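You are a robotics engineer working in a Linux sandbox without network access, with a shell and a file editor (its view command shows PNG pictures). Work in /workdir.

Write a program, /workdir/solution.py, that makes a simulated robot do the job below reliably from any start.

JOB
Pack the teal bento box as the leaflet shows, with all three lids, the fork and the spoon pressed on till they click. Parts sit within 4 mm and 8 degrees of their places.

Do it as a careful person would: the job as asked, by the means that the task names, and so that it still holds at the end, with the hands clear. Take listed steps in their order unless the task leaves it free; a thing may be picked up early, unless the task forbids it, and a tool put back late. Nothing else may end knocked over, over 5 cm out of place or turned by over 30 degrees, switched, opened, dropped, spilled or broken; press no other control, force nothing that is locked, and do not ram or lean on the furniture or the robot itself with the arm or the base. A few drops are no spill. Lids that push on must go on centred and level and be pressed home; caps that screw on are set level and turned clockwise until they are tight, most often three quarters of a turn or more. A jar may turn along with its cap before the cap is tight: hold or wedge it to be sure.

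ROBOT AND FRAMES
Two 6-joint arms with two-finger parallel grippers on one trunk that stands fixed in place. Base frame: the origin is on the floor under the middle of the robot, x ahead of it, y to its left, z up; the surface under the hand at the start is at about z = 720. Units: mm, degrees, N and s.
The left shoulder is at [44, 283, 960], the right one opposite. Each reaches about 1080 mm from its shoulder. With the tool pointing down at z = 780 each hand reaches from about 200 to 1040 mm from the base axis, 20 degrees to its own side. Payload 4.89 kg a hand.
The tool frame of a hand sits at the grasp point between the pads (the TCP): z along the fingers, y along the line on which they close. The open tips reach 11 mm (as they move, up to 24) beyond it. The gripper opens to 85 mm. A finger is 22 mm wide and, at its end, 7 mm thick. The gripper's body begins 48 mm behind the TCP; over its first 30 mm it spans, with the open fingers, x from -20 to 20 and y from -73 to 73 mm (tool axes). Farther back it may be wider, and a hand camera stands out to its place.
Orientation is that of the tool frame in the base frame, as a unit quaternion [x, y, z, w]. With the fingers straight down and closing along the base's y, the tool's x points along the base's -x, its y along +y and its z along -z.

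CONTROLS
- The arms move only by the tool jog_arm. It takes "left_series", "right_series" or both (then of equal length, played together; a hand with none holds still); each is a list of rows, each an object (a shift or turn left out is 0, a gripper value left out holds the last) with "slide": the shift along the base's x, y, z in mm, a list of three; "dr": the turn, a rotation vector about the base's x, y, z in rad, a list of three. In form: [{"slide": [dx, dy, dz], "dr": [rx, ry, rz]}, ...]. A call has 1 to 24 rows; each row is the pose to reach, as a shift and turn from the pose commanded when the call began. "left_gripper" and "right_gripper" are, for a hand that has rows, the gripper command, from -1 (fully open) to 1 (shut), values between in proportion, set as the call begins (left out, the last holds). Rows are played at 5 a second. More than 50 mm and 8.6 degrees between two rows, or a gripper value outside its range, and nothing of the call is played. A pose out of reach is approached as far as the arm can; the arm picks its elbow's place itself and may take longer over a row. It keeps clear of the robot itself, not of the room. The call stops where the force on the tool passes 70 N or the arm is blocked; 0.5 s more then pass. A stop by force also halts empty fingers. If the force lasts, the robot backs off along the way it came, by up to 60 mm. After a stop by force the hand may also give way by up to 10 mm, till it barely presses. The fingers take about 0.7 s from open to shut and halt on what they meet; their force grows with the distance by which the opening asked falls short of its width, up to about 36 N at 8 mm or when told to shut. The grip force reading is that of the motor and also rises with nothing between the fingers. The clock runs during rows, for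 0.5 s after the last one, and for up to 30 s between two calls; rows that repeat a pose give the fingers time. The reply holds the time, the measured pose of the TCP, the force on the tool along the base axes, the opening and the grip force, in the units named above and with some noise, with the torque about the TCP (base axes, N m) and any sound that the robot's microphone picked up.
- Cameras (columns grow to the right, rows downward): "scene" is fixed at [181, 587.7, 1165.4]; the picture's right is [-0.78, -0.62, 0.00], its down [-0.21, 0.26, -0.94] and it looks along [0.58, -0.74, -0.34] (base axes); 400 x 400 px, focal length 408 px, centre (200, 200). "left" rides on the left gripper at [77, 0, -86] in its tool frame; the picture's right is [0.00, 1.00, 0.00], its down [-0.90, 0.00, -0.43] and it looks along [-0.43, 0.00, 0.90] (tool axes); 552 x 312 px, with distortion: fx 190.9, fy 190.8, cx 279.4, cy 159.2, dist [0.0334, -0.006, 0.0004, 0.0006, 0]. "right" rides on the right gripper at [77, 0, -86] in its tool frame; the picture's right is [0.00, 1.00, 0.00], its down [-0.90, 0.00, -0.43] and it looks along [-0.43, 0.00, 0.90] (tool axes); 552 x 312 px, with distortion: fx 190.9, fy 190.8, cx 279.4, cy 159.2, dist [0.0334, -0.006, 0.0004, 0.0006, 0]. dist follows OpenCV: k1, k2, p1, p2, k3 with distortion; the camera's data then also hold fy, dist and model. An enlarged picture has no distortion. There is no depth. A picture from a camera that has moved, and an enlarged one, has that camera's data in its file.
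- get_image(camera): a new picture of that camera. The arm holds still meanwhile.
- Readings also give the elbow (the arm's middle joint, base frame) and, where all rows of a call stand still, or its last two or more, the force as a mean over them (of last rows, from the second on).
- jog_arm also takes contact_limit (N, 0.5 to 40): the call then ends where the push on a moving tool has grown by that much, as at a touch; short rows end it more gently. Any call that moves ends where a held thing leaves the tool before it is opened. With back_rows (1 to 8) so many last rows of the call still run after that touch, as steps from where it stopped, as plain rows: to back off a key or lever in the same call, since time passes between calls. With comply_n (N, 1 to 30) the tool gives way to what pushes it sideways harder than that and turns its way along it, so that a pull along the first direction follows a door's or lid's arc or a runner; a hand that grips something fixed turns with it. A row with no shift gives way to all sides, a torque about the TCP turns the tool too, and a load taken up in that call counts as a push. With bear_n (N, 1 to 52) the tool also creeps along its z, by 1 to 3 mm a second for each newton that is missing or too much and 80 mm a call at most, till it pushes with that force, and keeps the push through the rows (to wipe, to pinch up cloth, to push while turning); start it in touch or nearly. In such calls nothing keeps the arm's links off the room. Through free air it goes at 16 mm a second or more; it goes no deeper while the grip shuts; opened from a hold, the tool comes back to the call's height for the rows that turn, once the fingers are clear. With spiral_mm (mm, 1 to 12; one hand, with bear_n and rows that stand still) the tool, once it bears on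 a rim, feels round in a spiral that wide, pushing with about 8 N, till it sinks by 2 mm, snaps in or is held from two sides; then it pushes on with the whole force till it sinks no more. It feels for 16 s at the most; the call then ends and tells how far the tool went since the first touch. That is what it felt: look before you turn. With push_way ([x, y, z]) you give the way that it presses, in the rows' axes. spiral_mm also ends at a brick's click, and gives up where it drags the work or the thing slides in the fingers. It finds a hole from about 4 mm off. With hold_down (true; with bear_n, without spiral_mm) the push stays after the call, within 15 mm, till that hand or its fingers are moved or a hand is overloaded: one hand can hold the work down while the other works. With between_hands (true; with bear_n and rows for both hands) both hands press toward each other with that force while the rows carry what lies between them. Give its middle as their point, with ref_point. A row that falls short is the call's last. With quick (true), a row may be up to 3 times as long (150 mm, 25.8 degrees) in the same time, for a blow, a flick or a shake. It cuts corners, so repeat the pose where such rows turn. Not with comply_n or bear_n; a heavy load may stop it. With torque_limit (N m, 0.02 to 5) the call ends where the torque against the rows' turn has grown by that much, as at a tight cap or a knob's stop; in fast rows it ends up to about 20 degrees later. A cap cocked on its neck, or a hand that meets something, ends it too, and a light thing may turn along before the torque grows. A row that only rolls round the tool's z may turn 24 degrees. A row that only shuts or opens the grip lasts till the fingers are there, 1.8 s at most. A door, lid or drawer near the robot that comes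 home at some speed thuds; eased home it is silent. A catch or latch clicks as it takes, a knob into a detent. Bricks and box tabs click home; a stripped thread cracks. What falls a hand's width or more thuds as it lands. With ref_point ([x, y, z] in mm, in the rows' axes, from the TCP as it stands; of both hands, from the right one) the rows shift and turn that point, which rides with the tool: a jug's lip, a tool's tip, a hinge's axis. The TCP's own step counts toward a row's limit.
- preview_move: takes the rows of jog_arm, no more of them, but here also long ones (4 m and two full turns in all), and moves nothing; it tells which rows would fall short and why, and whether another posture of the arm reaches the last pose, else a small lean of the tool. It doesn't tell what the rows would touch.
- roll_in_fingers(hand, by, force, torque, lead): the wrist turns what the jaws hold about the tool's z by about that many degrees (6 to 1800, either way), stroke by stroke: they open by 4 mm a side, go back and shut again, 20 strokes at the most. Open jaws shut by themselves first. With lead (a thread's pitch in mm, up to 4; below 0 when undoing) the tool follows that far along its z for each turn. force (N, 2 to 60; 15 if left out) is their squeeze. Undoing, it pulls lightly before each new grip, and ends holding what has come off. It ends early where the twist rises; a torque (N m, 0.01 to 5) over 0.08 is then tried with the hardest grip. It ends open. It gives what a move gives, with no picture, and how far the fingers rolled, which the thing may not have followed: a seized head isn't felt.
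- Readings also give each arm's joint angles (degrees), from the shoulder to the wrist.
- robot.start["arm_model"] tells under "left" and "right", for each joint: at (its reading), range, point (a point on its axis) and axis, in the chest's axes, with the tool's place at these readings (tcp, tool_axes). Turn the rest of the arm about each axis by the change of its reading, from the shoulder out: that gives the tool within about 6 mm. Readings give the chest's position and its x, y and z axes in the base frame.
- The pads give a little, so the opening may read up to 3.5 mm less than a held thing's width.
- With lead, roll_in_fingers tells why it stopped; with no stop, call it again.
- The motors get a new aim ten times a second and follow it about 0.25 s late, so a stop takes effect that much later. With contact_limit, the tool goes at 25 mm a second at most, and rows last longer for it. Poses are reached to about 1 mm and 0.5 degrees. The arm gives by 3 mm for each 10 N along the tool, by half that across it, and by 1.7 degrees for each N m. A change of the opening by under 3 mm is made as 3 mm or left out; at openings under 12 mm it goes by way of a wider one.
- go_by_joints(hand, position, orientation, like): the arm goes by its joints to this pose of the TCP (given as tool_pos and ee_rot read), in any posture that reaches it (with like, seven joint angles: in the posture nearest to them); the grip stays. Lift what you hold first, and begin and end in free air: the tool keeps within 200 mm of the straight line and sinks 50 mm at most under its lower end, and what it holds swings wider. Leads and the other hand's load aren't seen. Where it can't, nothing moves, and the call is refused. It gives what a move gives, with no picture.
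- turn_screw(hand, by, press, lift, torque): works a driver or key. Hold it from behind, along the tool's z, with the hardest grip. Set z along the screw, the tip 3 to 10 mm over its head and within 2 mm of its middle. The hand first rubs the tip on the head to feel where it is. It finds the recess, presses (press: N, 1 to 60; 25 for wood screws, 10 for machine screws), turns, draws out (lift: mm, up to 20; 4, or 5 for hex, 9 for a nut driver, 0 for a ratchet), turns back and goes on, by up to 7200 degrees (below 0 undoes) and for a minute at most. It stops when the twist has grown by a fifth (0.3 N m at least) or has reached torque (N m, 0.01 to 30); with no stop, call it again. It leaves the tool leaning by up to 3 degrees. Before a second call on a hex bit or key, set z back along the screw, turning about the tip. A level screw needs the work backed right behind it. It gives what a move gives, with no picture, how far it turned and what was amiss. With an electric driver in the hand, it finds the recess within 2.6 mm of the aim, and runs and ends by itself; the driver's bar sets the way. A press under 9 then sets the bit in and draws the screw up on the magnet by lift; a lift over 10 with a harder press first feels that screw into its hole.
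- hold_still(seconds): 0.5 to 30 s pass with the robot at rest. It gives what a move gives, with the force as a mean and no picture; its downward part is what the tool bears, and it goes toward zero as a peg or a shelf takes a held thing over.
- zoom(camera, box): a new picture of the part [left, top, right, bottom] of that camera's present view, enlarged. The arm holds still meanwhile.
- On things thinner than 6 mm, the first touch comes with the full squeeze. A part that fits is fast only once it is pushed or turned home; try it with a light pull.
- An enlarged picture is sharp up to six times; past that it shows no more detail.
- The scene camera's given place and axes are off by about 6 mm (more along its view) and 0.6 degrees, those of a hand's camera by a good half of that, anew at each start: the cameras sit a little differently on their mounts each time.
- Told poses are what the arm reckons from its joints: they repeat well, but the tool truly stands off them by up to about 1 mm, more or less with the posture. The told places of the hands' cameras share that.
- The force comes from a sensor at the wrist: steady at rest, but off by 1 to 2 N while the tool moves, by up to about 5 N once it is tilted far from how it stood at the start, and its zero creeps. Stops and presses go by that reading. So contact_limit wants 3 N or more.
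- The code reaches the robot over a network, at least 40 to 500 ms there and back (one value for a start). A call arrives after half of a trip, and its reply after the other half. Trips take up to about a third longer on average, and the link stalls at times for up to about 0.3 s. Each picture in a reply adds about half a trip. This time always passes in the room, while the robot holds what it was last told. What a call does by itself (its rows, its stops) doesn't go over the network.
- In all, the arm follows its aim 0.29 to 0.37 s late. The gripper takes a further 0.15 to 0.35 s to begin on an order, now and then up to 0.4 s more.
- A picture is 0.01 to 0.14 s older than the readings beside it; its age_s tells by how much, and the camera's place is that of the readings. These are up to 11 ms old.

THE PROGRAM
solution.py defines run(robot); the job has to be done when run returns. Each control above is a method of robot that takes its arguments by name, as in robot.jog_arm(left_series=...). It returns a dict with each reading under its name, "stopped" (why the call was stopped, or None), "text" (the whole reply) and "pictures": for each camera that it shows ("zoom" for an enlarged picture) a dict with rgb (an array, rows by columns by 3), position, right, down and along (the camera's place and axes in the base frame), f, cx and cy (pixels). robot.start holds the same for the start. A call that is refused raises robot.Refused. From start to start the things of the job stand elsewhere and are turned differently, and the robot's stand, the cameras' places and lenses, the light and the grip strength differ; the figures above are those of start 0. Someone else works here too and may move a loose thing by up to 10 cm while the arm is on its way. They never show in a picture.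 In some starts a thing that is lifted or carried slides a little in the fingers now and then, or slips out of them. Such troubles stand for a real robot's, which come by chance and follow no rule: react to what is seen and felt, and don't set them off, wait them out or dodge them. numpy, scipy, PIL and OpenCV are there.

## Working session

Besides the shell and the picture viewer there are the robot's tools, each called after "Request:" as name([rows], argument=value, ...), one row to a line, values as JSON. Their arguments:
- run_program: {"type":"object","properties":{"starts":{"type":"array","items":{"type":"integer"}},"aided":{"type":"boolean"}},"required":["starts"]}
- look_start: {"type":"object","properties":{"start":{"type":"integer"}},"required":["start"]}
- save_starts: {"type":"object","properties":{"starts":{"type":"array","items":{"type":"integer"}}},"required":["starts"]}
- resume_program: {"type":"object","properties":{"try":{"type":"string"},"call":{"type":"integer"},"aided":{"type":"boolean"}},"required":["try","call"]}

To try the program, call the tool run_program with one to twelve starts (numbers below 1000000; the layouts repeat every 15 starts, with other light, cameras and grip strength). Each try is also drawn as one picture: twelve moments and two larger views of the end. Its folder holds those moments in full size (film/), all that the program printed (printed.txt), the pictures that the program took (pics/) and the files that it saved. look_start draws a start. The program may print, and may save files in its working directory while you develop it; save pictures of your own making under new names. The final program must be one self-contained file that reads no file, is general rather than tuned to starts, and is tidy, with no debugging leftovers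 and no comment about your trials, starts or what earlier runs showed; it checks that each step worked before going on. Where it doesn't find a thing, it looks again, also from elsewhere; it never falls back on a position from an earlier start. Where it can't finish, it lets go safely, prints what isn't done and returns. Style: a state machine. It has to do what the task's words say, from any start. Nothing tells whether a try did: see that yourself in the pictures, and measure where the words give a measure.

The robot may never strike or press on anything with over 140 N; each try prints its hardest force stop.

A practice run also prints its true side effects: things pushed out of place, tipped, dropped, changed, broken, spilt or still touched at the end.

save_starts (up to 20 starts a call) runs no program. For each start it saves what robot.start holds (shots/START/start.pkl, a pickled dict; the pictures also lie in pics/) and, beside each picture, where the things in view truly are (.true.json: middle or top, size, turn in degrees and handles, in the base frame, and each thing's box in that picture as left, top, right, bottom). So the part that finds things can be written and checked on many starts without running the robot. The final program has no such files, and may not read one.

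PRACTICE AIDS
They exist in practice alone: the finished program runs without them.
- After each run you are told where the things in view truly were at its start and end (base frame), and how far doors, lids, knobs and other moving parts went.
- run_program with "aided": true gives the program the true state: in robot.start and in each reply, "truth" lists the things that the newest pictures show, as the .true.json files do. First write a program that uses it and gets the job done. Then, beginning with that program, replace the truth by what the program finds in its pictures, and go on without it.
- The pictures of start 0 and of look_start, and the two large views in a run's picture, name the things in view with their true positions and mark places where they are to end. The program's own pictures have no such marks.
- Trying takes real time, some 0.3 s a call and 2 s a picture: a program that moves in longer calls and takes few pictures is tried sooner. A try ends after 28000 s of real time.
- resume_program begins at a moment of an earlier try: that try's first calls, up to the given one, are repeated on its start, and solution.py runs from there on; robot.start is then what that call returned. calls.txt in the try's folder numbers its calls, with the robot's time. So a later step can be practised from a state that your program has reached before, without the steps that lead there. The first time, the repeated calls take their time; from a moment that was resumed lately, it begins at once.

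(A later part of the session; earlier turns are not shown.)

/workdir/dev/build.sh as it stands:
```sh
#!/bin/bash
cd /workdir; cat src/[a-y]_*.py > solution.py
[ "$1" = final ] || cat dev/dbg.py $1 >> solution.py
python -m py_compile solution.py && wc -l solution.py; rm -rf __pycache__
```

Request:
run_program(starts=[412,506,507,508], aided=true)

```text
start 412: the program ran to its end; ended at 403 s after 190 calls; force stops 0; side effects: none; picture: runs/039_start412/film.png
truly, at the start (base frame, mm): green box divider middle [917.0, 265.0, 747.0], turned -90.0 degrees; green box divider middle [917.0, 230.0, 747.0], turned -90.0 degrees; tofu spread pot middle [1007.0, 170.0, 743.0], turned 73.0 degrees; pepper spread pot middle [977.0, 65.0, 743.0], turned -90.0 degrees; green broccoli cup middle [877.0, 168.0, 747.0], turned 50.0 degrees; yellow carrot cup middle [899.0, 31.0, 747.0], turned -143.0 degrees; pinwheel wrap middle [746.0, 223.0, 742.0], turned -94.0 degrees; red food pick middle [698.0, 54.0, 735.0], turned 62.0 degrees; pinwheel wrap middle [786.0, 41.0, 742.0], turned -46.0 degrees; red food pick middle [692.0, -20.0, 735.0], turned -103.0 degrees; blue ice pack middle [740.0, -266.0, 738.0], turned -111.0 degrees; purple pot lid middle [782.0, 142.0, 734.0], turned -65.0 degrees; purple pot lid middle [681.0, -81.0, 731.0], turned 1.0 degrees; green bento lid middle [929.0, -410.0, 746.0], turned -90.0 degrees; orange lunch fork middle [797.0, -406.0, 741.0], turned -90.0 degrees; pink lunch spoon middle [737.0, -406.0, 741.0], turned -90.0 degrees
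truly, at the end (base frame, mm): green box divider middle [897.0, -93.0, 751.0], turned -90.0 degrees; green box divider middle [897.0, -167.0, 751.0], turned -90.0 degrees; tofu spread pot middle [861.0, -204.0, 747.0], turned -22.0 degrees; pepper spread pot middle [935.0, -204.0, 747.0], turned -160.0 degrees; green broccoli cup middle [877.0, 168.0, 747.0], turned 50.0 degrees; yellow carrot cup middle [899.0, 31.0, 747.0], turned -143.0 degrees; pinwheel wrap middle [746.0, 223.0, 742.0], turned -94.0 degrees; red food pick middle [698.0, 54.0, 735.0], turned 62.0 degrees; pinwheel wrap middle [840.0, 125.0, 742.0], turned -45.0 degrees; red food pick middle [692.0, -20.0, 735.0], turned -103.0 degrees; blue ice pack middle [740.0, -266.0, 738.0], turned -111.0 degrees; purple pot lid middle [782.0, 142.0, 734.0], turned -65.0 degrees; purple pot lid middle [681.0, -81.0, 731.0], turned 1.0 degrees; green bento lid middle [929.0, -410.0, 746.0], turned -90.0 degrees; orange lunch fork middle [797.0, -406.0, 741.0], turned -90.0 degrees; pink lunch spoon middle [737.0, -406.0, 741.0], turned -90.0 degrees
Trouble: the tofu pot met something on its way down
Not done: pepper pot's lid, tofu pot's lid, carrot cup, broccoli cup, back wrap, front wrap, back wrap's pick, front wrap's pick, big lid, ice pack, fork, spoon

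start 506: the program ran to its end; ended at 516 s after 248 calls; force stops 0; side effects: none; picture: runs/039_start506/film.png
truly, at the start (base frame, mm): green box divider middle [917.0, 315.0, 747.0], turned -90.0 degrees; green box divider middle [917.0, 280.0, 747.0], turned -90.0 degrees; tofu spread pot middle [1004.0, 158.0, 743.0], turned 121.0 degrees; pepper spread pot middle [886.0, 100.0, 743.0], turned 19.0 degrees; green broccoli cup middle [909.0, 228.0, 747.0], turned 92.0 degrees; yellow carrot cup middle [738.0, 244.0, 747.0], turned -11.0 degrees; pinwheel wrap middle [811.0, 173.0, 742.0], turned 2.0 degrees; red food pick middle [774.0, 302.0, 735.0], turned -114.0 degrees; pinwheel wrap middle [678.0, -38.0, 738.0], turned 98.0 degrees; red food pick middle [836.0, -220.0, 735.0], turned -162.0 degrees; blue ice pack middle [723.0, -140.0, 738.0], turned 17.0 degrees; purple pot lid middle [737.0, 165.0, 734.0], turned 90.0 degrees; purple pot lid middle [747.0, 36.0, 734.0], turned -61.0 degrees; green bento lid middle [929.0, -360.0, 746.0], turned -90.0 degrees; orange lunch fork middle [797.0, -356.0, 741.0], turned -90.0 degrees; pink lunch spoon middle [737.0, -356.0, 741.0], turned -90.0 degrees
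truly, at the end (base frame, mm): green box divider middle [897.0, -117.0, 751.0], turned -90.0 degrees; green box divider middle [897.0, -43.0, 751.0], turned -90.0 degrees; tofu spread pot middle [857.0, -155.0, 747.0], turned 75.0 degrees; pepper spread pot middle [933.0, -155.0, 747.0], turned -58.0 degrees; green broccoli cup middle [909.0, 228.0, 747.0], turned 92.0 degrees; yellow carrot cup middle [738.0, 244.0, 747.0], turned -11.0 degrees; pinwheel wrap middle [811.0, 173.0, 742.0], turned 2.0 degrees; red food pick middle [774.0, 300.0, 735.0], turned -114.0 degrees; pinwheel wrap middle [678.0, -38.0, 738.0], turned 98.0 degrees; red food pick middle [835.0, -221.0, 735.0], turned -162.0 degrees; blue ice pack middle [723.0, -140.0, 738.0], turned 17.0 degrees; purple pot lid middle [933.0, -155.0, 760.0], turned -62.0 degrees; purple pot lid middle [862.0, 101.0, 734.0], turned -1.0 degrees; green bento lid middle [929.0, -360.0, 746.0], turned -90.0 degrees; orange lunch fork middle [797.0, -356.0, 741.0], turned -90.0 degrees; pink lunch spoon middle [737.0, -356.0, 741.0], turned -90.0 degrees
Trouble: the divider did not enter its seat
Trouble: the pot lid met something on its way down
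Not done: tofu pot's lid, carrot cup, broccoli cup, back wrap, front wrap, back wrap's pick, front wrap's pick, big lid, ice pack, fork, spoon

start 507: the program ran to its end; ended at 626 s after 301 calls; force stops 0; side effects: none; picture: runs/039_start507/film.png
truly, at the start (base frame, mm): green box divider middle [817.0, 365.0, 747.0], turned -90.0 degrees; green box divider middle [817.0, 330.0, 747.0], turned -90.0 degrees; tofu spread pot middle [910.0, 241.0, 743.0], turned 163.0 degrees; pepper spread pot middle [877.0, 165.0, 743.0], turned -90.0 degrees; green broccoli cup middle [837.0, 266.0, 747.0], turned -8.0 degrees; yellow carrot cup middle [728.0, 152.0, 747.0], turned -179.0 degrees; pinwheel wrap middle [708.0, 274.0, 742.0], turned 127.0 degrees; red food pick middle [782.0, 190.0, 735.0], turned 89.0 degrees; pinwheel wrap middle [598.0, 24.0, 742.0], turned 26.0 degrees; red food pick middle [696.0, -130.0, 735.0], turned -179.0 degrees; blue ice pack middle [605.0, -126.0, 738.0], turned 82.0 degrees; purple pot lid middle [666.0, 371.0, 734.0], turned 32.0 degrees; purple pot lid middle [590.0, 135.0, 734.0], turned 24.0 degrees; green bento lid middle [829.0, -310.0, 746.0], turned -90.0 degrees; orange lunch fork middle [697.0, -306.0, 741.0], turned -90.0 degrees; pink lunch spoon middle [637.0, -306.0, 741.0], turned -90.0 degrees
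truly, at the end (base frame, mm): green box divider middle [798.0, -66.0, 751.0], turned -90.0 degrees; green box divider middle [798.0, 8.0, 751.0], turned 90.0 degrees; tofu spread pot middle [761.0, -103.0, 747.0], turned 175.0 degrees; pepper spread pot middle [836.0, -103.0, 747.0], turned -90.0 degrees; green broccoli cup middle [837.0, 266.0, 747.0], turned -8.0 degrees; yellow carrot cup middle [728.0, 152.0, 747.0], turned -179.0 degrees; pinwheel wrap middle [708.0, 273.0, 742.0], turned 127.0 degrees; red food pick middle [782.0, 192.0, 735.0], turned 89.0 degrees; pinwheel wrap middle [598.0, 24.0, 742.0], turned 26.0 degrees; red food pick middle [694.0, -130.0, 735.0], turned -179.0 degrees; blue ice pack middle [605.0, -126.0, 738.0], turned 82.0 degrees; purple pot lid middle [666.0, 371.0, 734.0], turned 32.0 degrees; purple pot lid middle [590.0, 135.0, 734.0], turned 24.0 degrees; green bento lid middle [829.0, -310.0, 746.0], turned -90.0 degrees; orange lunch fork middle [697.0, -306.0, 741.0], turned -90.0 degrees; pink lunch spoon middle [637.0, -306.0, 741.0], turned -90.0 degrees
Trouble: the divider did not enter its seat
Trouble: the fingers did not get hold of the divider
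Trouble: the pepper pot met something on its way down
Not done: pepper pot's lid, tofu pot's lid, carrot cup, broccoli cup, back wrap, front wrap, back wrap's pick, front wrap's pick, big lid, ice pack, fork, spoon

start 508: the program ran to its end; ended at 628 s after 321 calls; force stops 0; side effects: none; picture: runs/039_start508/film.png
truly, at the start (base frame, mm): green box divider middle [817.0, 265.0, 747.0], turned -90.0 degrees; green box divider middle [817.0, 230.0, 747.0], turned -90.0 degrees; tofu spread pot middle [931.0, 179.0, 740.0], turned -85.0 degrees; pepper spread pot middle [909.0, 61.0, 743.0], turned -84.0 degrees; green broccoli cup middle [797.0, 160.0, 747.0], turned -90.0 degrees; yellow carrot cup middle [619.0, 29.0, 747.0], turned -144.0 degrees; pinwheel wrap middle [723.0, 190.0, 742.0], turned -79.0 degrees; red food pick middle [821.0, 55.0, 735.0], turned -38.0 degrees; pinwheel wrap middle [703.0, 252.0, 742.0], turned 103.0 degrees; red food pick middle [584.0, 178.0, 726.0], turned -1.0 degrees; blue ice pack middle [636.0, -212.0, 738.0], turned -46.0 degrees; purple pot lid middle [645.0, 175.0, 734.0], turned 107.0 degrees; purple pot lid middle [717.0, 43.0, 734.0], turned 162.0 degrees; green bento lid middle [822.0, -467.0, 746.0], turned 83.0 degrees; orange lunch fork middle [697.0, -406.0, 741.0], turned -90.0 degrees; pink lunch spoon middle [637.0, -406.0, 741.0], turned -90.0 degrees
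truly, at the end (base frame, mm): green box divider middle [797.0, -167.0, 751.0], turned -90.0 degrees; green box divider middle [798.0, -93.0, 751.0], turned -90.0 degrees; tofu spread pot middle [762.0, -205.0, 747.0], turned -168.0 degrees; pepper spread pot middle [836.0, -205.0, 747.0], turned -136.0 degrees; green broccoli cup middle [760.0, -130.0, 751.0], turned -139.0 degrees; yellow carrot cup middle [834.0, -130.0, 751.0], turned -128.0 degrees; pinwheel wrap middle [834.0, -55.0, 746.0], turned -60.0 degrees; red food pick middle [821.0, 55.0, 735.0], turned -38.0 degrees; pinwheel wrap middle [760.0, -55.0, 746.0], turned 58.0 degrees; red food pick middle [584.0, 178.0, 726.0], turned -1.0 degrees; blue ice pack middle [636.0, -212.0, 738.0], turned -46.0 degrees; purple pot lid middle [836.0, -205.0, 760.0], turned -162.0 degrees; purple pot lid middle [762.0, -205.0, 760.0], turned 53.0 degrees; green bento lid middle [822.0, -467.0, 746.0], turned 83.0 degrees; orange lunch fork middle [697.0, -406.0, 741.0], turned -90.0 degrees; pink lunch spoon middle [637.0, -406.0, 741.0], turned -90.0 degrees
Trouble: the wrap met something on its way down
Trouble: stopped in row 1 (right hand): the held thing left the tool; the commanded pose is now the measured one
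Not done: back wrap's pick, front wrap's pick, big lid, ice pack, fork, spoon
```

```bash
cd /workdir && dev/build.sh final && diff solution.py dev/final_037.py; awk '/INJECT/{p=1} p' runs/039_start412/log.txt | cut -c1-210 | head -75
```

```text
2464 solution.py
1076d1075
<         merit = np.where(room > 0, room - remoteness, -np.inf)
1078,1079c1077,1078
<             if merit.max() > -np.inf:
<                 spot = grid[np.argmax(merit)]
---
>             if room.max() > 0:
>                 spot = grid[np.argmax(room - remoteness)]
1081c1080
<                 merit[np.linalg.norm(grid - spot, axis=1) < 90] = -np.inf
---
>                 room[np.linalg.norm(grid - spot, axis=1) < 90] = 0
2174,2182c2173,2175
<         """Counts a miss. A divider may have swung in the fingers then, which the camera, seeing it edge on, cannot tell.
< 
<         A spot that was taken for free is not tried again: a vague thing marks it until it has been looked at.
<         """
<         if self.move.staged:
<             self.things.append(Thing(self.thing.kind, self.move.place, vague=True))
<         else:
<             self.step.misses += 1
<         self.misses += MOST_MISSES if self.move.staged or self.thing.kind is DIVIDER else 1
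---
>         """Counts a miss. A divider may have swung in the fingers then, which the camera, seeing it edge on, cannot tell."""
>         self.step.misses += not self.move.staged
>         self.misses += MOST_MISSES if self.thing.kind is DIVIDER else 1
 113   INJECT spot tofu pot [786.3  41.7 741.8]
 115 sight
 119      fit#70 measure [35, 36] m 95 94 95 95 96 *95 sh 1.00 [1006.8  169.9  728.8] lean 0.0 d [-0.8 -0.8  1. ] rot [ 0.8  0.8 -1.4]
 119 grasp
 121      l {'contact_limit': 6} [1002.   169.4  769.4] F [1.4 1.5 0. ] w 66.2 0.0 
 122      l {} [1001.8  169.5  769.5] F [1.1 1.5 0.1] w 46.6 21.7 
 122 carry
 124      fit#74 measure_held [37] m 92 92 93 *93 92 92 92 sh 0.31 [793.8  42.7 777.7] lean 0.5 d [ 0.2 -0.1  0.1] rot [-0.  0. -0.]
 124 set_down
 126      l {'contact_limit': 6} [789.3  43.8 795.2] F [ 1.3  1.7 -0.5] w 46.6 22.2 stopped in row 7 : 
 126   !! Blocked('the tofu pot met something on its way down')
 126 recover
 128   -> put_aside tofu pot
 128 put_aside
 128   -> carry tofu pot
 128 carry
 130      fit#81 measure_held [38] m 66 66 69 *69 43 71 65 sh 0.47 [742.   87.4 777.3] lean 0.5 d [ 0.3 -0.1  0.2] rot [-0. -0. -0.]
 132      fit#88 measure_held [39] m 67 66 72 *71 68 65 68 sh 0.68 [776.6 129.4 777.7] lean 0.2 d [ 0.5 -0.1  0.3] rot [-0.  0.  0.]
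 132 set_down
 134      l {'contact_limit': 6} [736.   89.2 771.3] F [ 1.1  2.1 -0.1] w 46.2 26.5 
 135      l {'contact_limit': 5} [735.9  89.3 769.5] F [1.  1.6 0.7] w 46.2 26.6 
 135 release
 136      l {} [735.9  89.3 769.5] F [1.  1.8 0. ] w 65.1 0.1 
 137      l {} [735.7  89.4 814.6] F [1.  1.9 0.1] w 65.1 0.1 
 137   left at [ 0.3 -0.4  0.5] rot [-0.3 -0.1 -0.2]
 137 check
 141      fit#97 measure [40, 41] m 93 93 93 92 93 *93 sh 1.00 [741.4  87.3 728.8] lean 0.0 d [-0.1  0.  -0.5] rot [ 0.3  0.1 -2.6]
 141   judged tofu pot [315.1  -4.    0. ] False -> choose
 141 examine
 149      search#0 [42, 43, 44, 45] None
 149   examined tofu pot survey [793.9  42.  743. ] lean 0 TRUE tofu spread pot [742.0, 87.0, 743.0] 0 60.0
 149 survey
 167   found [('wrap', 839, 125, 742)]
 167 inspect
 175   box [-0.  0. -0.] rot [-0.  0.  0.]
 175   undone ['tofu pot', "pepper pot's lid", "tofu pot's lid"]
 175   judged tofu pot [315.1  -4.    0. ] False -> choose
 175 ===== tofu pot try 3 R cost 4.8   w 47 room 14.0 tilt 0 0 [741.9  87.  743.2]
 175 grasp
 178      r {'contact_limit': 6} [742.2  87.1 766. ] F [ 0.  -0.6  0. ] w 66.2 0.1 
 179      r {} [742.2  87.2 766.3] F [ 0.  -0.7  0.3] w 46.2 26.3 
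 179 carry
 181      fit#105 measure_held [58] m 98 98 *99 99 92 81 82 sh 0.62 [ 861.  -205.1  789.4] lean 0.4 d [-0.1  0.1  0.2] rot [ 0. -0.  0.]
 181 set_down
 183      r {'contact_limit': 6} [ 861.1 -204.8  777.5] F [ 0.3 -0.2  0.3] w 46.2 26.2 
 184      r {'contact_limit': 8} [ 861.2 -204.6  770.5] F [ 0.1 -0.2  1.5] w 46.2 26.3 stopped in row 17 : 
 184 release
 185      r {} [ 861.2 -204.5  770.5] F [ 0.  -0.3  0. ] w 56.2 0.0 
 186      r {} [ 861.  -204.6  815.1] F [ 0.5 -0.1 -0.2] w 56.2 0.0 
 186   left at [0.1 0.6 0.3] rot [ 0.2  0.1 -0.1]
 186 check
 190      fit#115 measure [59, 60] m 98 97 98 98 97 *97 sh 1.00 [ 860.8 -204.   733. ] lean 0.0 d [-0.   0.2 -0.3] rot [-0.2 -0.1  0.2]
 190   judged tofu pot [0.8 0.  0. ] True -> choose
```

```bash
cd /workdir && for s in 506 507; do echo "=== $s"; awk '/=====/{p=1} /===== pepper pot/{exit} p' runs/039_start$s/log.txt | cut -c1-200 | head -90; done
```

```text
=== 506
  51 ===== right divider try 1 L cost 7.1   w 3 room 11.8 tilt 30 32 [919.2 318.1 747.4]
  51 sight
  55      fit#1 measure [19, 20] m *97 92 94 91 97 89 sh 0.83 [917.8 315.5 726.9] lean 0.0 d [-0.8 -2.7 -2.4] rot [-0.2 -1.9 -0.1]
  55 grasp
  57      l {'contact_limit': 6} [911.1 315.5 772. ] F [ 1.5 -1.8 -1.4] w 16.7 0.0 
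  58      l {} [911.1 315.6 771.9] F [ 1.2 -1.5 -1.2] w 2.9 21.5 
  58 carry
  60      fit#10 measure_held [21] m 100 100 95 *95 100 100 100 sh 0.55 [ 896.6 -114.1  789. ] lean 0.1 d [0.2 0.  0.1] rot [-0.  0. -0.]
  60 set_down
  63      l {'contact_limit': 6} [ 890.5 -110.8  818.2] F [ 0.7 -1.5 -1.4] w 2.9 22.2 
  65      l {'contact_limit': 8} [ 889.9 -114.4  808.9] F [ 1.3 -2.6 -0.8] w 3.2 21.8 stopped in row 9 : 
  65   !! Blocked('the divider did not enter its seat')
  65 recover
  67   -> put_aside divider
  67 put_aside
  67   -> carry divider
  67 carry
  69      fit#14 measure_held [22] m *100 100 95 94 100 100 100 sh 0.54 [758.9 106.3 777.8] lean 0.2 d [1.4 0.  0.5] rot [-0.  0. -0.]
  69 set_down
  71      l {'contact_limit': 6} [749.2 106.2 777.1] F [ 0.9 -1.2 -1.8] w 2.9 21.6 
  72      l {'contact_limit': 5} [749.8 106.6 773.3] F [ 1.  -1.9 -1.6] w 2.9 22.3 
  72 release
  73      l {} [749.9 106.7 773.5] F [ 0.9 -1.7 -1.5] w 20.7 0.2 
  74      l {} [749.5 106.5 818.8] F [ 0.8 -1.5 -1.9] w 20.7 0.0 
  74   left at [-0.   0.1 -0.6] rot [-0.1  0.1  0.3]
  74 check
  78      fit#26 measure [23, 24] m 91 90 90 90 91 *94 sh 1.00 [755.  106.6 729.5] lean 0.0 d [-2.9  0.1  0.6] rot [ 0.1 -0.1 -0.3]
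  78   judged divider [262.   -4.    0.3] False -> choose
  78 inspect
  87   box [-0.8 -0.1 -0. ] rot [-0.  -0.  -0.2]
  87   undone ['right divider', 'left divider', 'pepper pot']
  87 ===== right divider try 2 R cost 2.8   w 3 room 14.0 tilt 8 8 [754.5 104.3 747.5]
  87 grasp
  90      r {'contact_limit': 6} [752.8 104.1 774. ] F [-0.2  0.  -0.7] w 22.4 0.1 
  91      r {} [752.7 104.  774. ] F [ 0.1 -0.1  0. ] w 2.9 21.6 
  91 carry
  93      fit#31 measure_held [29] m 100 100 98 *96 100 100 100 sh 0.38 [ 896.5 -118.8  789.3] lean 0.2 d [ 0.1 -0.1  0. ] rot [0. 0. 0.]
  93 set_down
  96      r {'contact_limit': 6} [ 894.9 -119.7  817.3] F [-0.7  0.7 -0.1] w 2.9 21.4 
  98      r {'contact_limit': 8} [ 894.9 -117.9  778. ] F [ 0.1 -0.5  1.3] w 2.9 22.2 stopped in row 23 : 
  98 release
  99      r {} [ 894.9 -117.9  778. ] F [ 0.3 -0.5  0.1] w 20.7 0.0 
 100      r {} [ 894.8 -118.1  822.6] F [-0.4  0.1 -0.4] w 20.7 0.1 
 100   left at [0.4 0.4 0. ] rot [-0.1  0.  -0.1]
 100 check
 104      fit#40 measure [30, 31] m 100 100 100 100 99 *99 sh 0.84 [ 897.3 -117.6  733.5] lean 0.0 d [ 0.5  0.2 -0. ] rot [ 0.1 -0.  -0.1]
 104   judged divider [1.2 0.  0.2] True -> choose
 105 ===== left divider try 1 L cost 5.2   w 3 room 10.0 tilt 16 16 [918.2 284.  744.7]
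 105 sight
 109      fit#42 measure [32, 33] m 86 *96 95 96 85 87 sh 0.77 [916.7 279.9 728.4] lean 1.1 d [-1.5 -4.7  1.7] rot [-3.   0.2  0.2]
 109 grasp
 111      l {'contact_limit': 6} [899.3 281.5 776. ] F [ 0.8 -1.3 -0.7] w 18.8 0.0 
 112      l {} [899.8 280.7 776. ] F [ 0.8 -0.5 -0.9] w 2.9 22.1 
 112 carry
 114      fit#49 measure_held [34] m 100 100 *96 96 100 100 100 sh 0.40 [896.5 -42.4 790.1] lean 0.1 d [ 0.1 -0.   0. ] rot [ 0.1 -0.  -0.3]
 114 set_down
 117      l {'contact_limit': 6} [880.7 -35.7 821.3] F [ 0.6 -0.8 -0.8] w 2.9 21.8 
 119      l {'contact_limit': 8} [879.8 -42.4 780.1] F [ 1.2 -0.9  0.5] w 2.9 22.2 stopped in row 23 : 
 119 release
 120      l {} [879.8 -42.3 780.1] F [ 0.6 -0.8 -0.3] w 20.7 0.2 
 121      l {} [879.5 -41.9 825. ] F [ 0.9 -0.8 -0.8] w 20.7 0.1 
 121   left at [ 0.3 -0.  -1. ] rot [ 0.1 -0.   0.5]
 121 check
 125      fit#54 measure [35, 36] m *97 99 99 100 97 88 sh 0.72 [897.  -42.4 731.9] lean 0.0 d [-0.  -0.1 -0.6] rot [-0.1  0.  -0.3]
 125   judged divider [ 0.3 -1.6  0.2] True -> choose
=== 507
  46 ===== right divider try 1 L cost 2.6   w 3 room 13.1 tilt 1 0 [823.  332.3 747.9]
  46 sight
  50      fit#6 measure [19, 20] m 99 99 99 99 99 *100 sh 0.86 [817.8 330.3 729.5] lean 0.0 d [-5.1 -2.4 -0.4] rot [-1.2 -0.4  0.2]
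  50 grasp
  52      l {'contact_limit': 6} [817.9 330.3 772.2] F [-0.6  0.3  0.6] w 21.9 0.1 
  53      l {} [817.9 330.3 772.3] F [-0.3  0.2  0.9] w 2.7 25.5 
  53 carry
  55      fit#7 measure_held [21] m *100 100 100 100 100 100 100 sh 0.37 [800.3 -65.5 788.9] lean 0.3 d [-0.2  0.  -0.2] rot [-0. -0. -0.]
  55 set_down
  58      l {'contact_limit': 6} [800.7 -65.6 815.5] F [-0.2  0.2  0.4] w 2.7 26.1 
  60      l {'contact_limit': 8} [800.3 -65.8 804.7] F [-0.5  0.6 -0.2] w 2.7 25.8 stopped in row 10 : 
  60   !! Blocked('the divider did not enter its seat')
  60 recover
  62   -> put_aside divider
  62 put_aside
  62   -> carry divider
  62 carry
  64      fit#14 measure_held [22] m *100 100 100 100 100 100 100 sh 0.37 [658.5 323.9 776.2] lean 0.0 d [-0.5  0.  -1. ] rot [-0. -0. -0.]
  64 set_down
  66      l {'contact_limit': 6} [659.2 323.  775.4] F [-0.8  0.9  0.9] w 2.7 25.7 
  67      l {'contact_limit': 5} [659.4 323.2 774.1] F [-1.5  1.   4. ] w 2.7 25.8 
  67 release
  68      l {} [659.4 323.4 772.5] F [-0.2  0.   1.2] w 20.7 0.0 
  69      l {} [659.3 323.5 817.4] F [ 0.   0.4 -0.5] w 20.7 0.0 
  69   left at [ 0.6 -0.3  1.8] rot [ 0.  -0.6 -0.2]
  69 check
  73      fit#24 measure [23, 24] m 44 44 46 *66 5 45 sh 0.91 [658.6 326.6 729.7] lean 33.7 d [-1.   3.4 -1.6] rot [33.6  1.8  4.8]
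  73   judged divider [407.5  -6.8  34. ] False -> choose
  73 inspect
  81   box [0.6 1.  0. ] rot [-0.  0.  0.]
  81   undone ['right divider', 'left divider', 'pepper pot']
  81 ===== right divider try 2 L cost 2.5   w 3 room 14.0 tilt 1 0 [822.6 367.2 746.8]
  81 sight
  86      fit#33 measure [29, 30] m 99 99 99 99 99 *99 sh 0.86 [817.6 365.4 729.5] lean 0.0 d [-4.8 -2.   0.6] rot [-0.7 -0.6  0.1]
  86 grasp
  88      l {'contact_limit': 6} [817.7 365.3 772.9] F [-0.5  0.3  1.5] w 21.6 0.0 
  89      l {} [817.7 365.4 772.9] F [-0.3  0.1  1.4] w 2.7 25.6 
  89 carry
  91      fit#34 measure_held [31] m *100 100 100 100 100 100 100 sh 0.37 [799.1 -66.  788.3] lean 0.5 d [-0.2  0.1 -0.7] rot [-0.  0. -0.]
  91 set_down
  94      l {'contact_limit': 6} [799.4 -65.2 817. ] F [-0.4  0.5  0.9] w 2.7 25.5 
  96      l {'contact_limit': 8} [798.7 -65.7 777.2] F [ 0.  -0.1  1.7] w 2.7 25.6 stopped in row 23 : 
  96 release
  97      l {} [798.7 -65.7 777.2] F [-0.4  0.   1.2] w 20.7 0.0 
  98      l {} [798.9 -65.6 821.9] F [-0.5  0.5  0. ] w 20.7 0.1 
  98   left at [-0.4 -0.3  0.3] rot [-0.1 -0.1  0.2]
  98 check
 102      fit#46 measure [32, 33] m 100 100 100 100 100 *100 sh 0.79 [799.3 -66.1 733.5] lean 0.0 d [ 0.7 -0.2 -0.3] rot [ 0.1  0.1 -0.6]
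 102   judged divider [0.6 0.  0.4] True -> choose
 102 ===== left divider try 1 L cost 4.9   w 3 room 14.0 tilt 34 0 [659.4 316.7 744.6]
 102 sight
 106      fit#50 measure [34, 35] m 98 97 54 *99 83 40 sh 0.78 [658.8 327.8 729.6] lean 83.3 d [ 0.2  1.2 -0.1] rot [49.5  4.   0.2]
 106 ===== left divider try 2 L cost 12.3  PASS w3 w 36 room 14.0 tilt 10 44 [660.2 310.  731.7]
 106 grasp
 108      l {'contact_limit': 6} [628.7 310.6 754.8] F [-0.2  0.8  2.1] w 54.7 0.0 stopped in row 13 : 
 109      l {} [629.2 312.  756.7] F [-0.7  4.5  5.2] w 26.9 1.9 
 110      l {} [629.1 312.  756.7] F [0.  0.5 0.2] w 41.1 0.0 
 110   !! Blocked('the fingers did not get hold of the divider')
 110 recover
 112   -> survey divider
 112 survey
 129      believable pick True m 0.41 share 0.97
 129   found [('divide', 658, 312, 743)]
 129 examine
 138      fit#54 POT_LID [44, 45, 46, 47] m 0.87 sh 1.00 [667.5 372.3 728.4] lean 0.9 d [-4.1 -1.5  0. ] rot [-0.   0.   5.1]
 138      fit#55 WRAP [44, 45, 46, 47] m 0.63 sh 1.00 [709.1 274.  729.7] lean 1.7 d [-4.  -2.3 -0. ] rot [-0.  -0.  -0.8]
 138      search#0 [44, 45, 46, 47] m 0.94 fit#59
 138   examined divider judge [661.1 307.6 728.9] lean 97 TRUE green box divider [660.0, 307.0, 730.0] 90 2.0
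 138   judged divider [328.7 -22.6  96.8] False -> choose
 138 inspect
 146   box [0.7 1.1 0. ] rot [-0.  0.  0.]
 146   undone ['left divider', 'pepper pot', 'tofu pot']
 146   judged divider [329.6 -22.6  96.8] False -> choose
 146 make_room
 146   PUSH divider L cost 3.3 way [-74.    0.1   0. ] from [661.1 307.6 728.9] tilt 14
 146   -> push divider
 146 push
 149      l {'contact_limit': 6} [749.5 310.3 755.8] F [0.5 0.1 2.8] w 0.0 25.2 stopped in row 12 : 
 150      l {'contact_limit': 8} [675.8 310.4 756.1] F [0.2 0.3 1.5] w 0.0 24.4 
 152 examine
 160      fit#82 POT_LID [52, 53, 54, 55] m 0.92 sh 1.00 [667.8 372.3 728.4] lean 0.9 d [0.3 0.  0. ] rot [-0.  -0.   0.5]
 160      fit#83 WRAP [52, 53, 54, 55] m 0.88 sh 0.84 [709.4 273.4 729.7] lean 1.7 d [ 0.3 -0.6  0. ] rot [ 0.  -0.   3.8]
 160      search#1 [52, 53, 54, 55] m 0.82 fit#89
 160   examined divider judge [600.  308.9 731. ] lean 90 TRUE green box divider [599.0, 308.0, 730.0] 90 0.0
 160   judged divider [360.6 -20.5  90. ] False -> choose
 160 inspect
 168   box [0.7 1.1 0. ] rot [-0.  0.  0.]
 168   undone ['left divider', 'pepper pot', 'tofu pot']
 168   judged divider [360.6 -20.5  90. ] False -> choose
 168 make_room
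```

```bash
cd /workdir && for r in 029 031 034 035 036 037; do echo "$r: tries $(ls -d runs/${r}_start* | wc -l), divider troubles: $(cat runs/${r}_start*/printed.txt | grep -c 'divider')"; done; grep -c "INJECT\|_Spy\|pickle" solution.py; awk 'length>125' solution.py | wc -l; cp solution.py dev/final_040.py; rm -rf dev/src_040; cp -r src dev/src_040
```

```text
029: tries 12, divider troubles: 0
031: tries 12, divider troubles: 2
034: tries 8, divider troubles: 3
035: tries 12, divider troubles: 2
036: tries 8, divider troubles: 0
037: tries 12, divider troubles: 0
0
0
```

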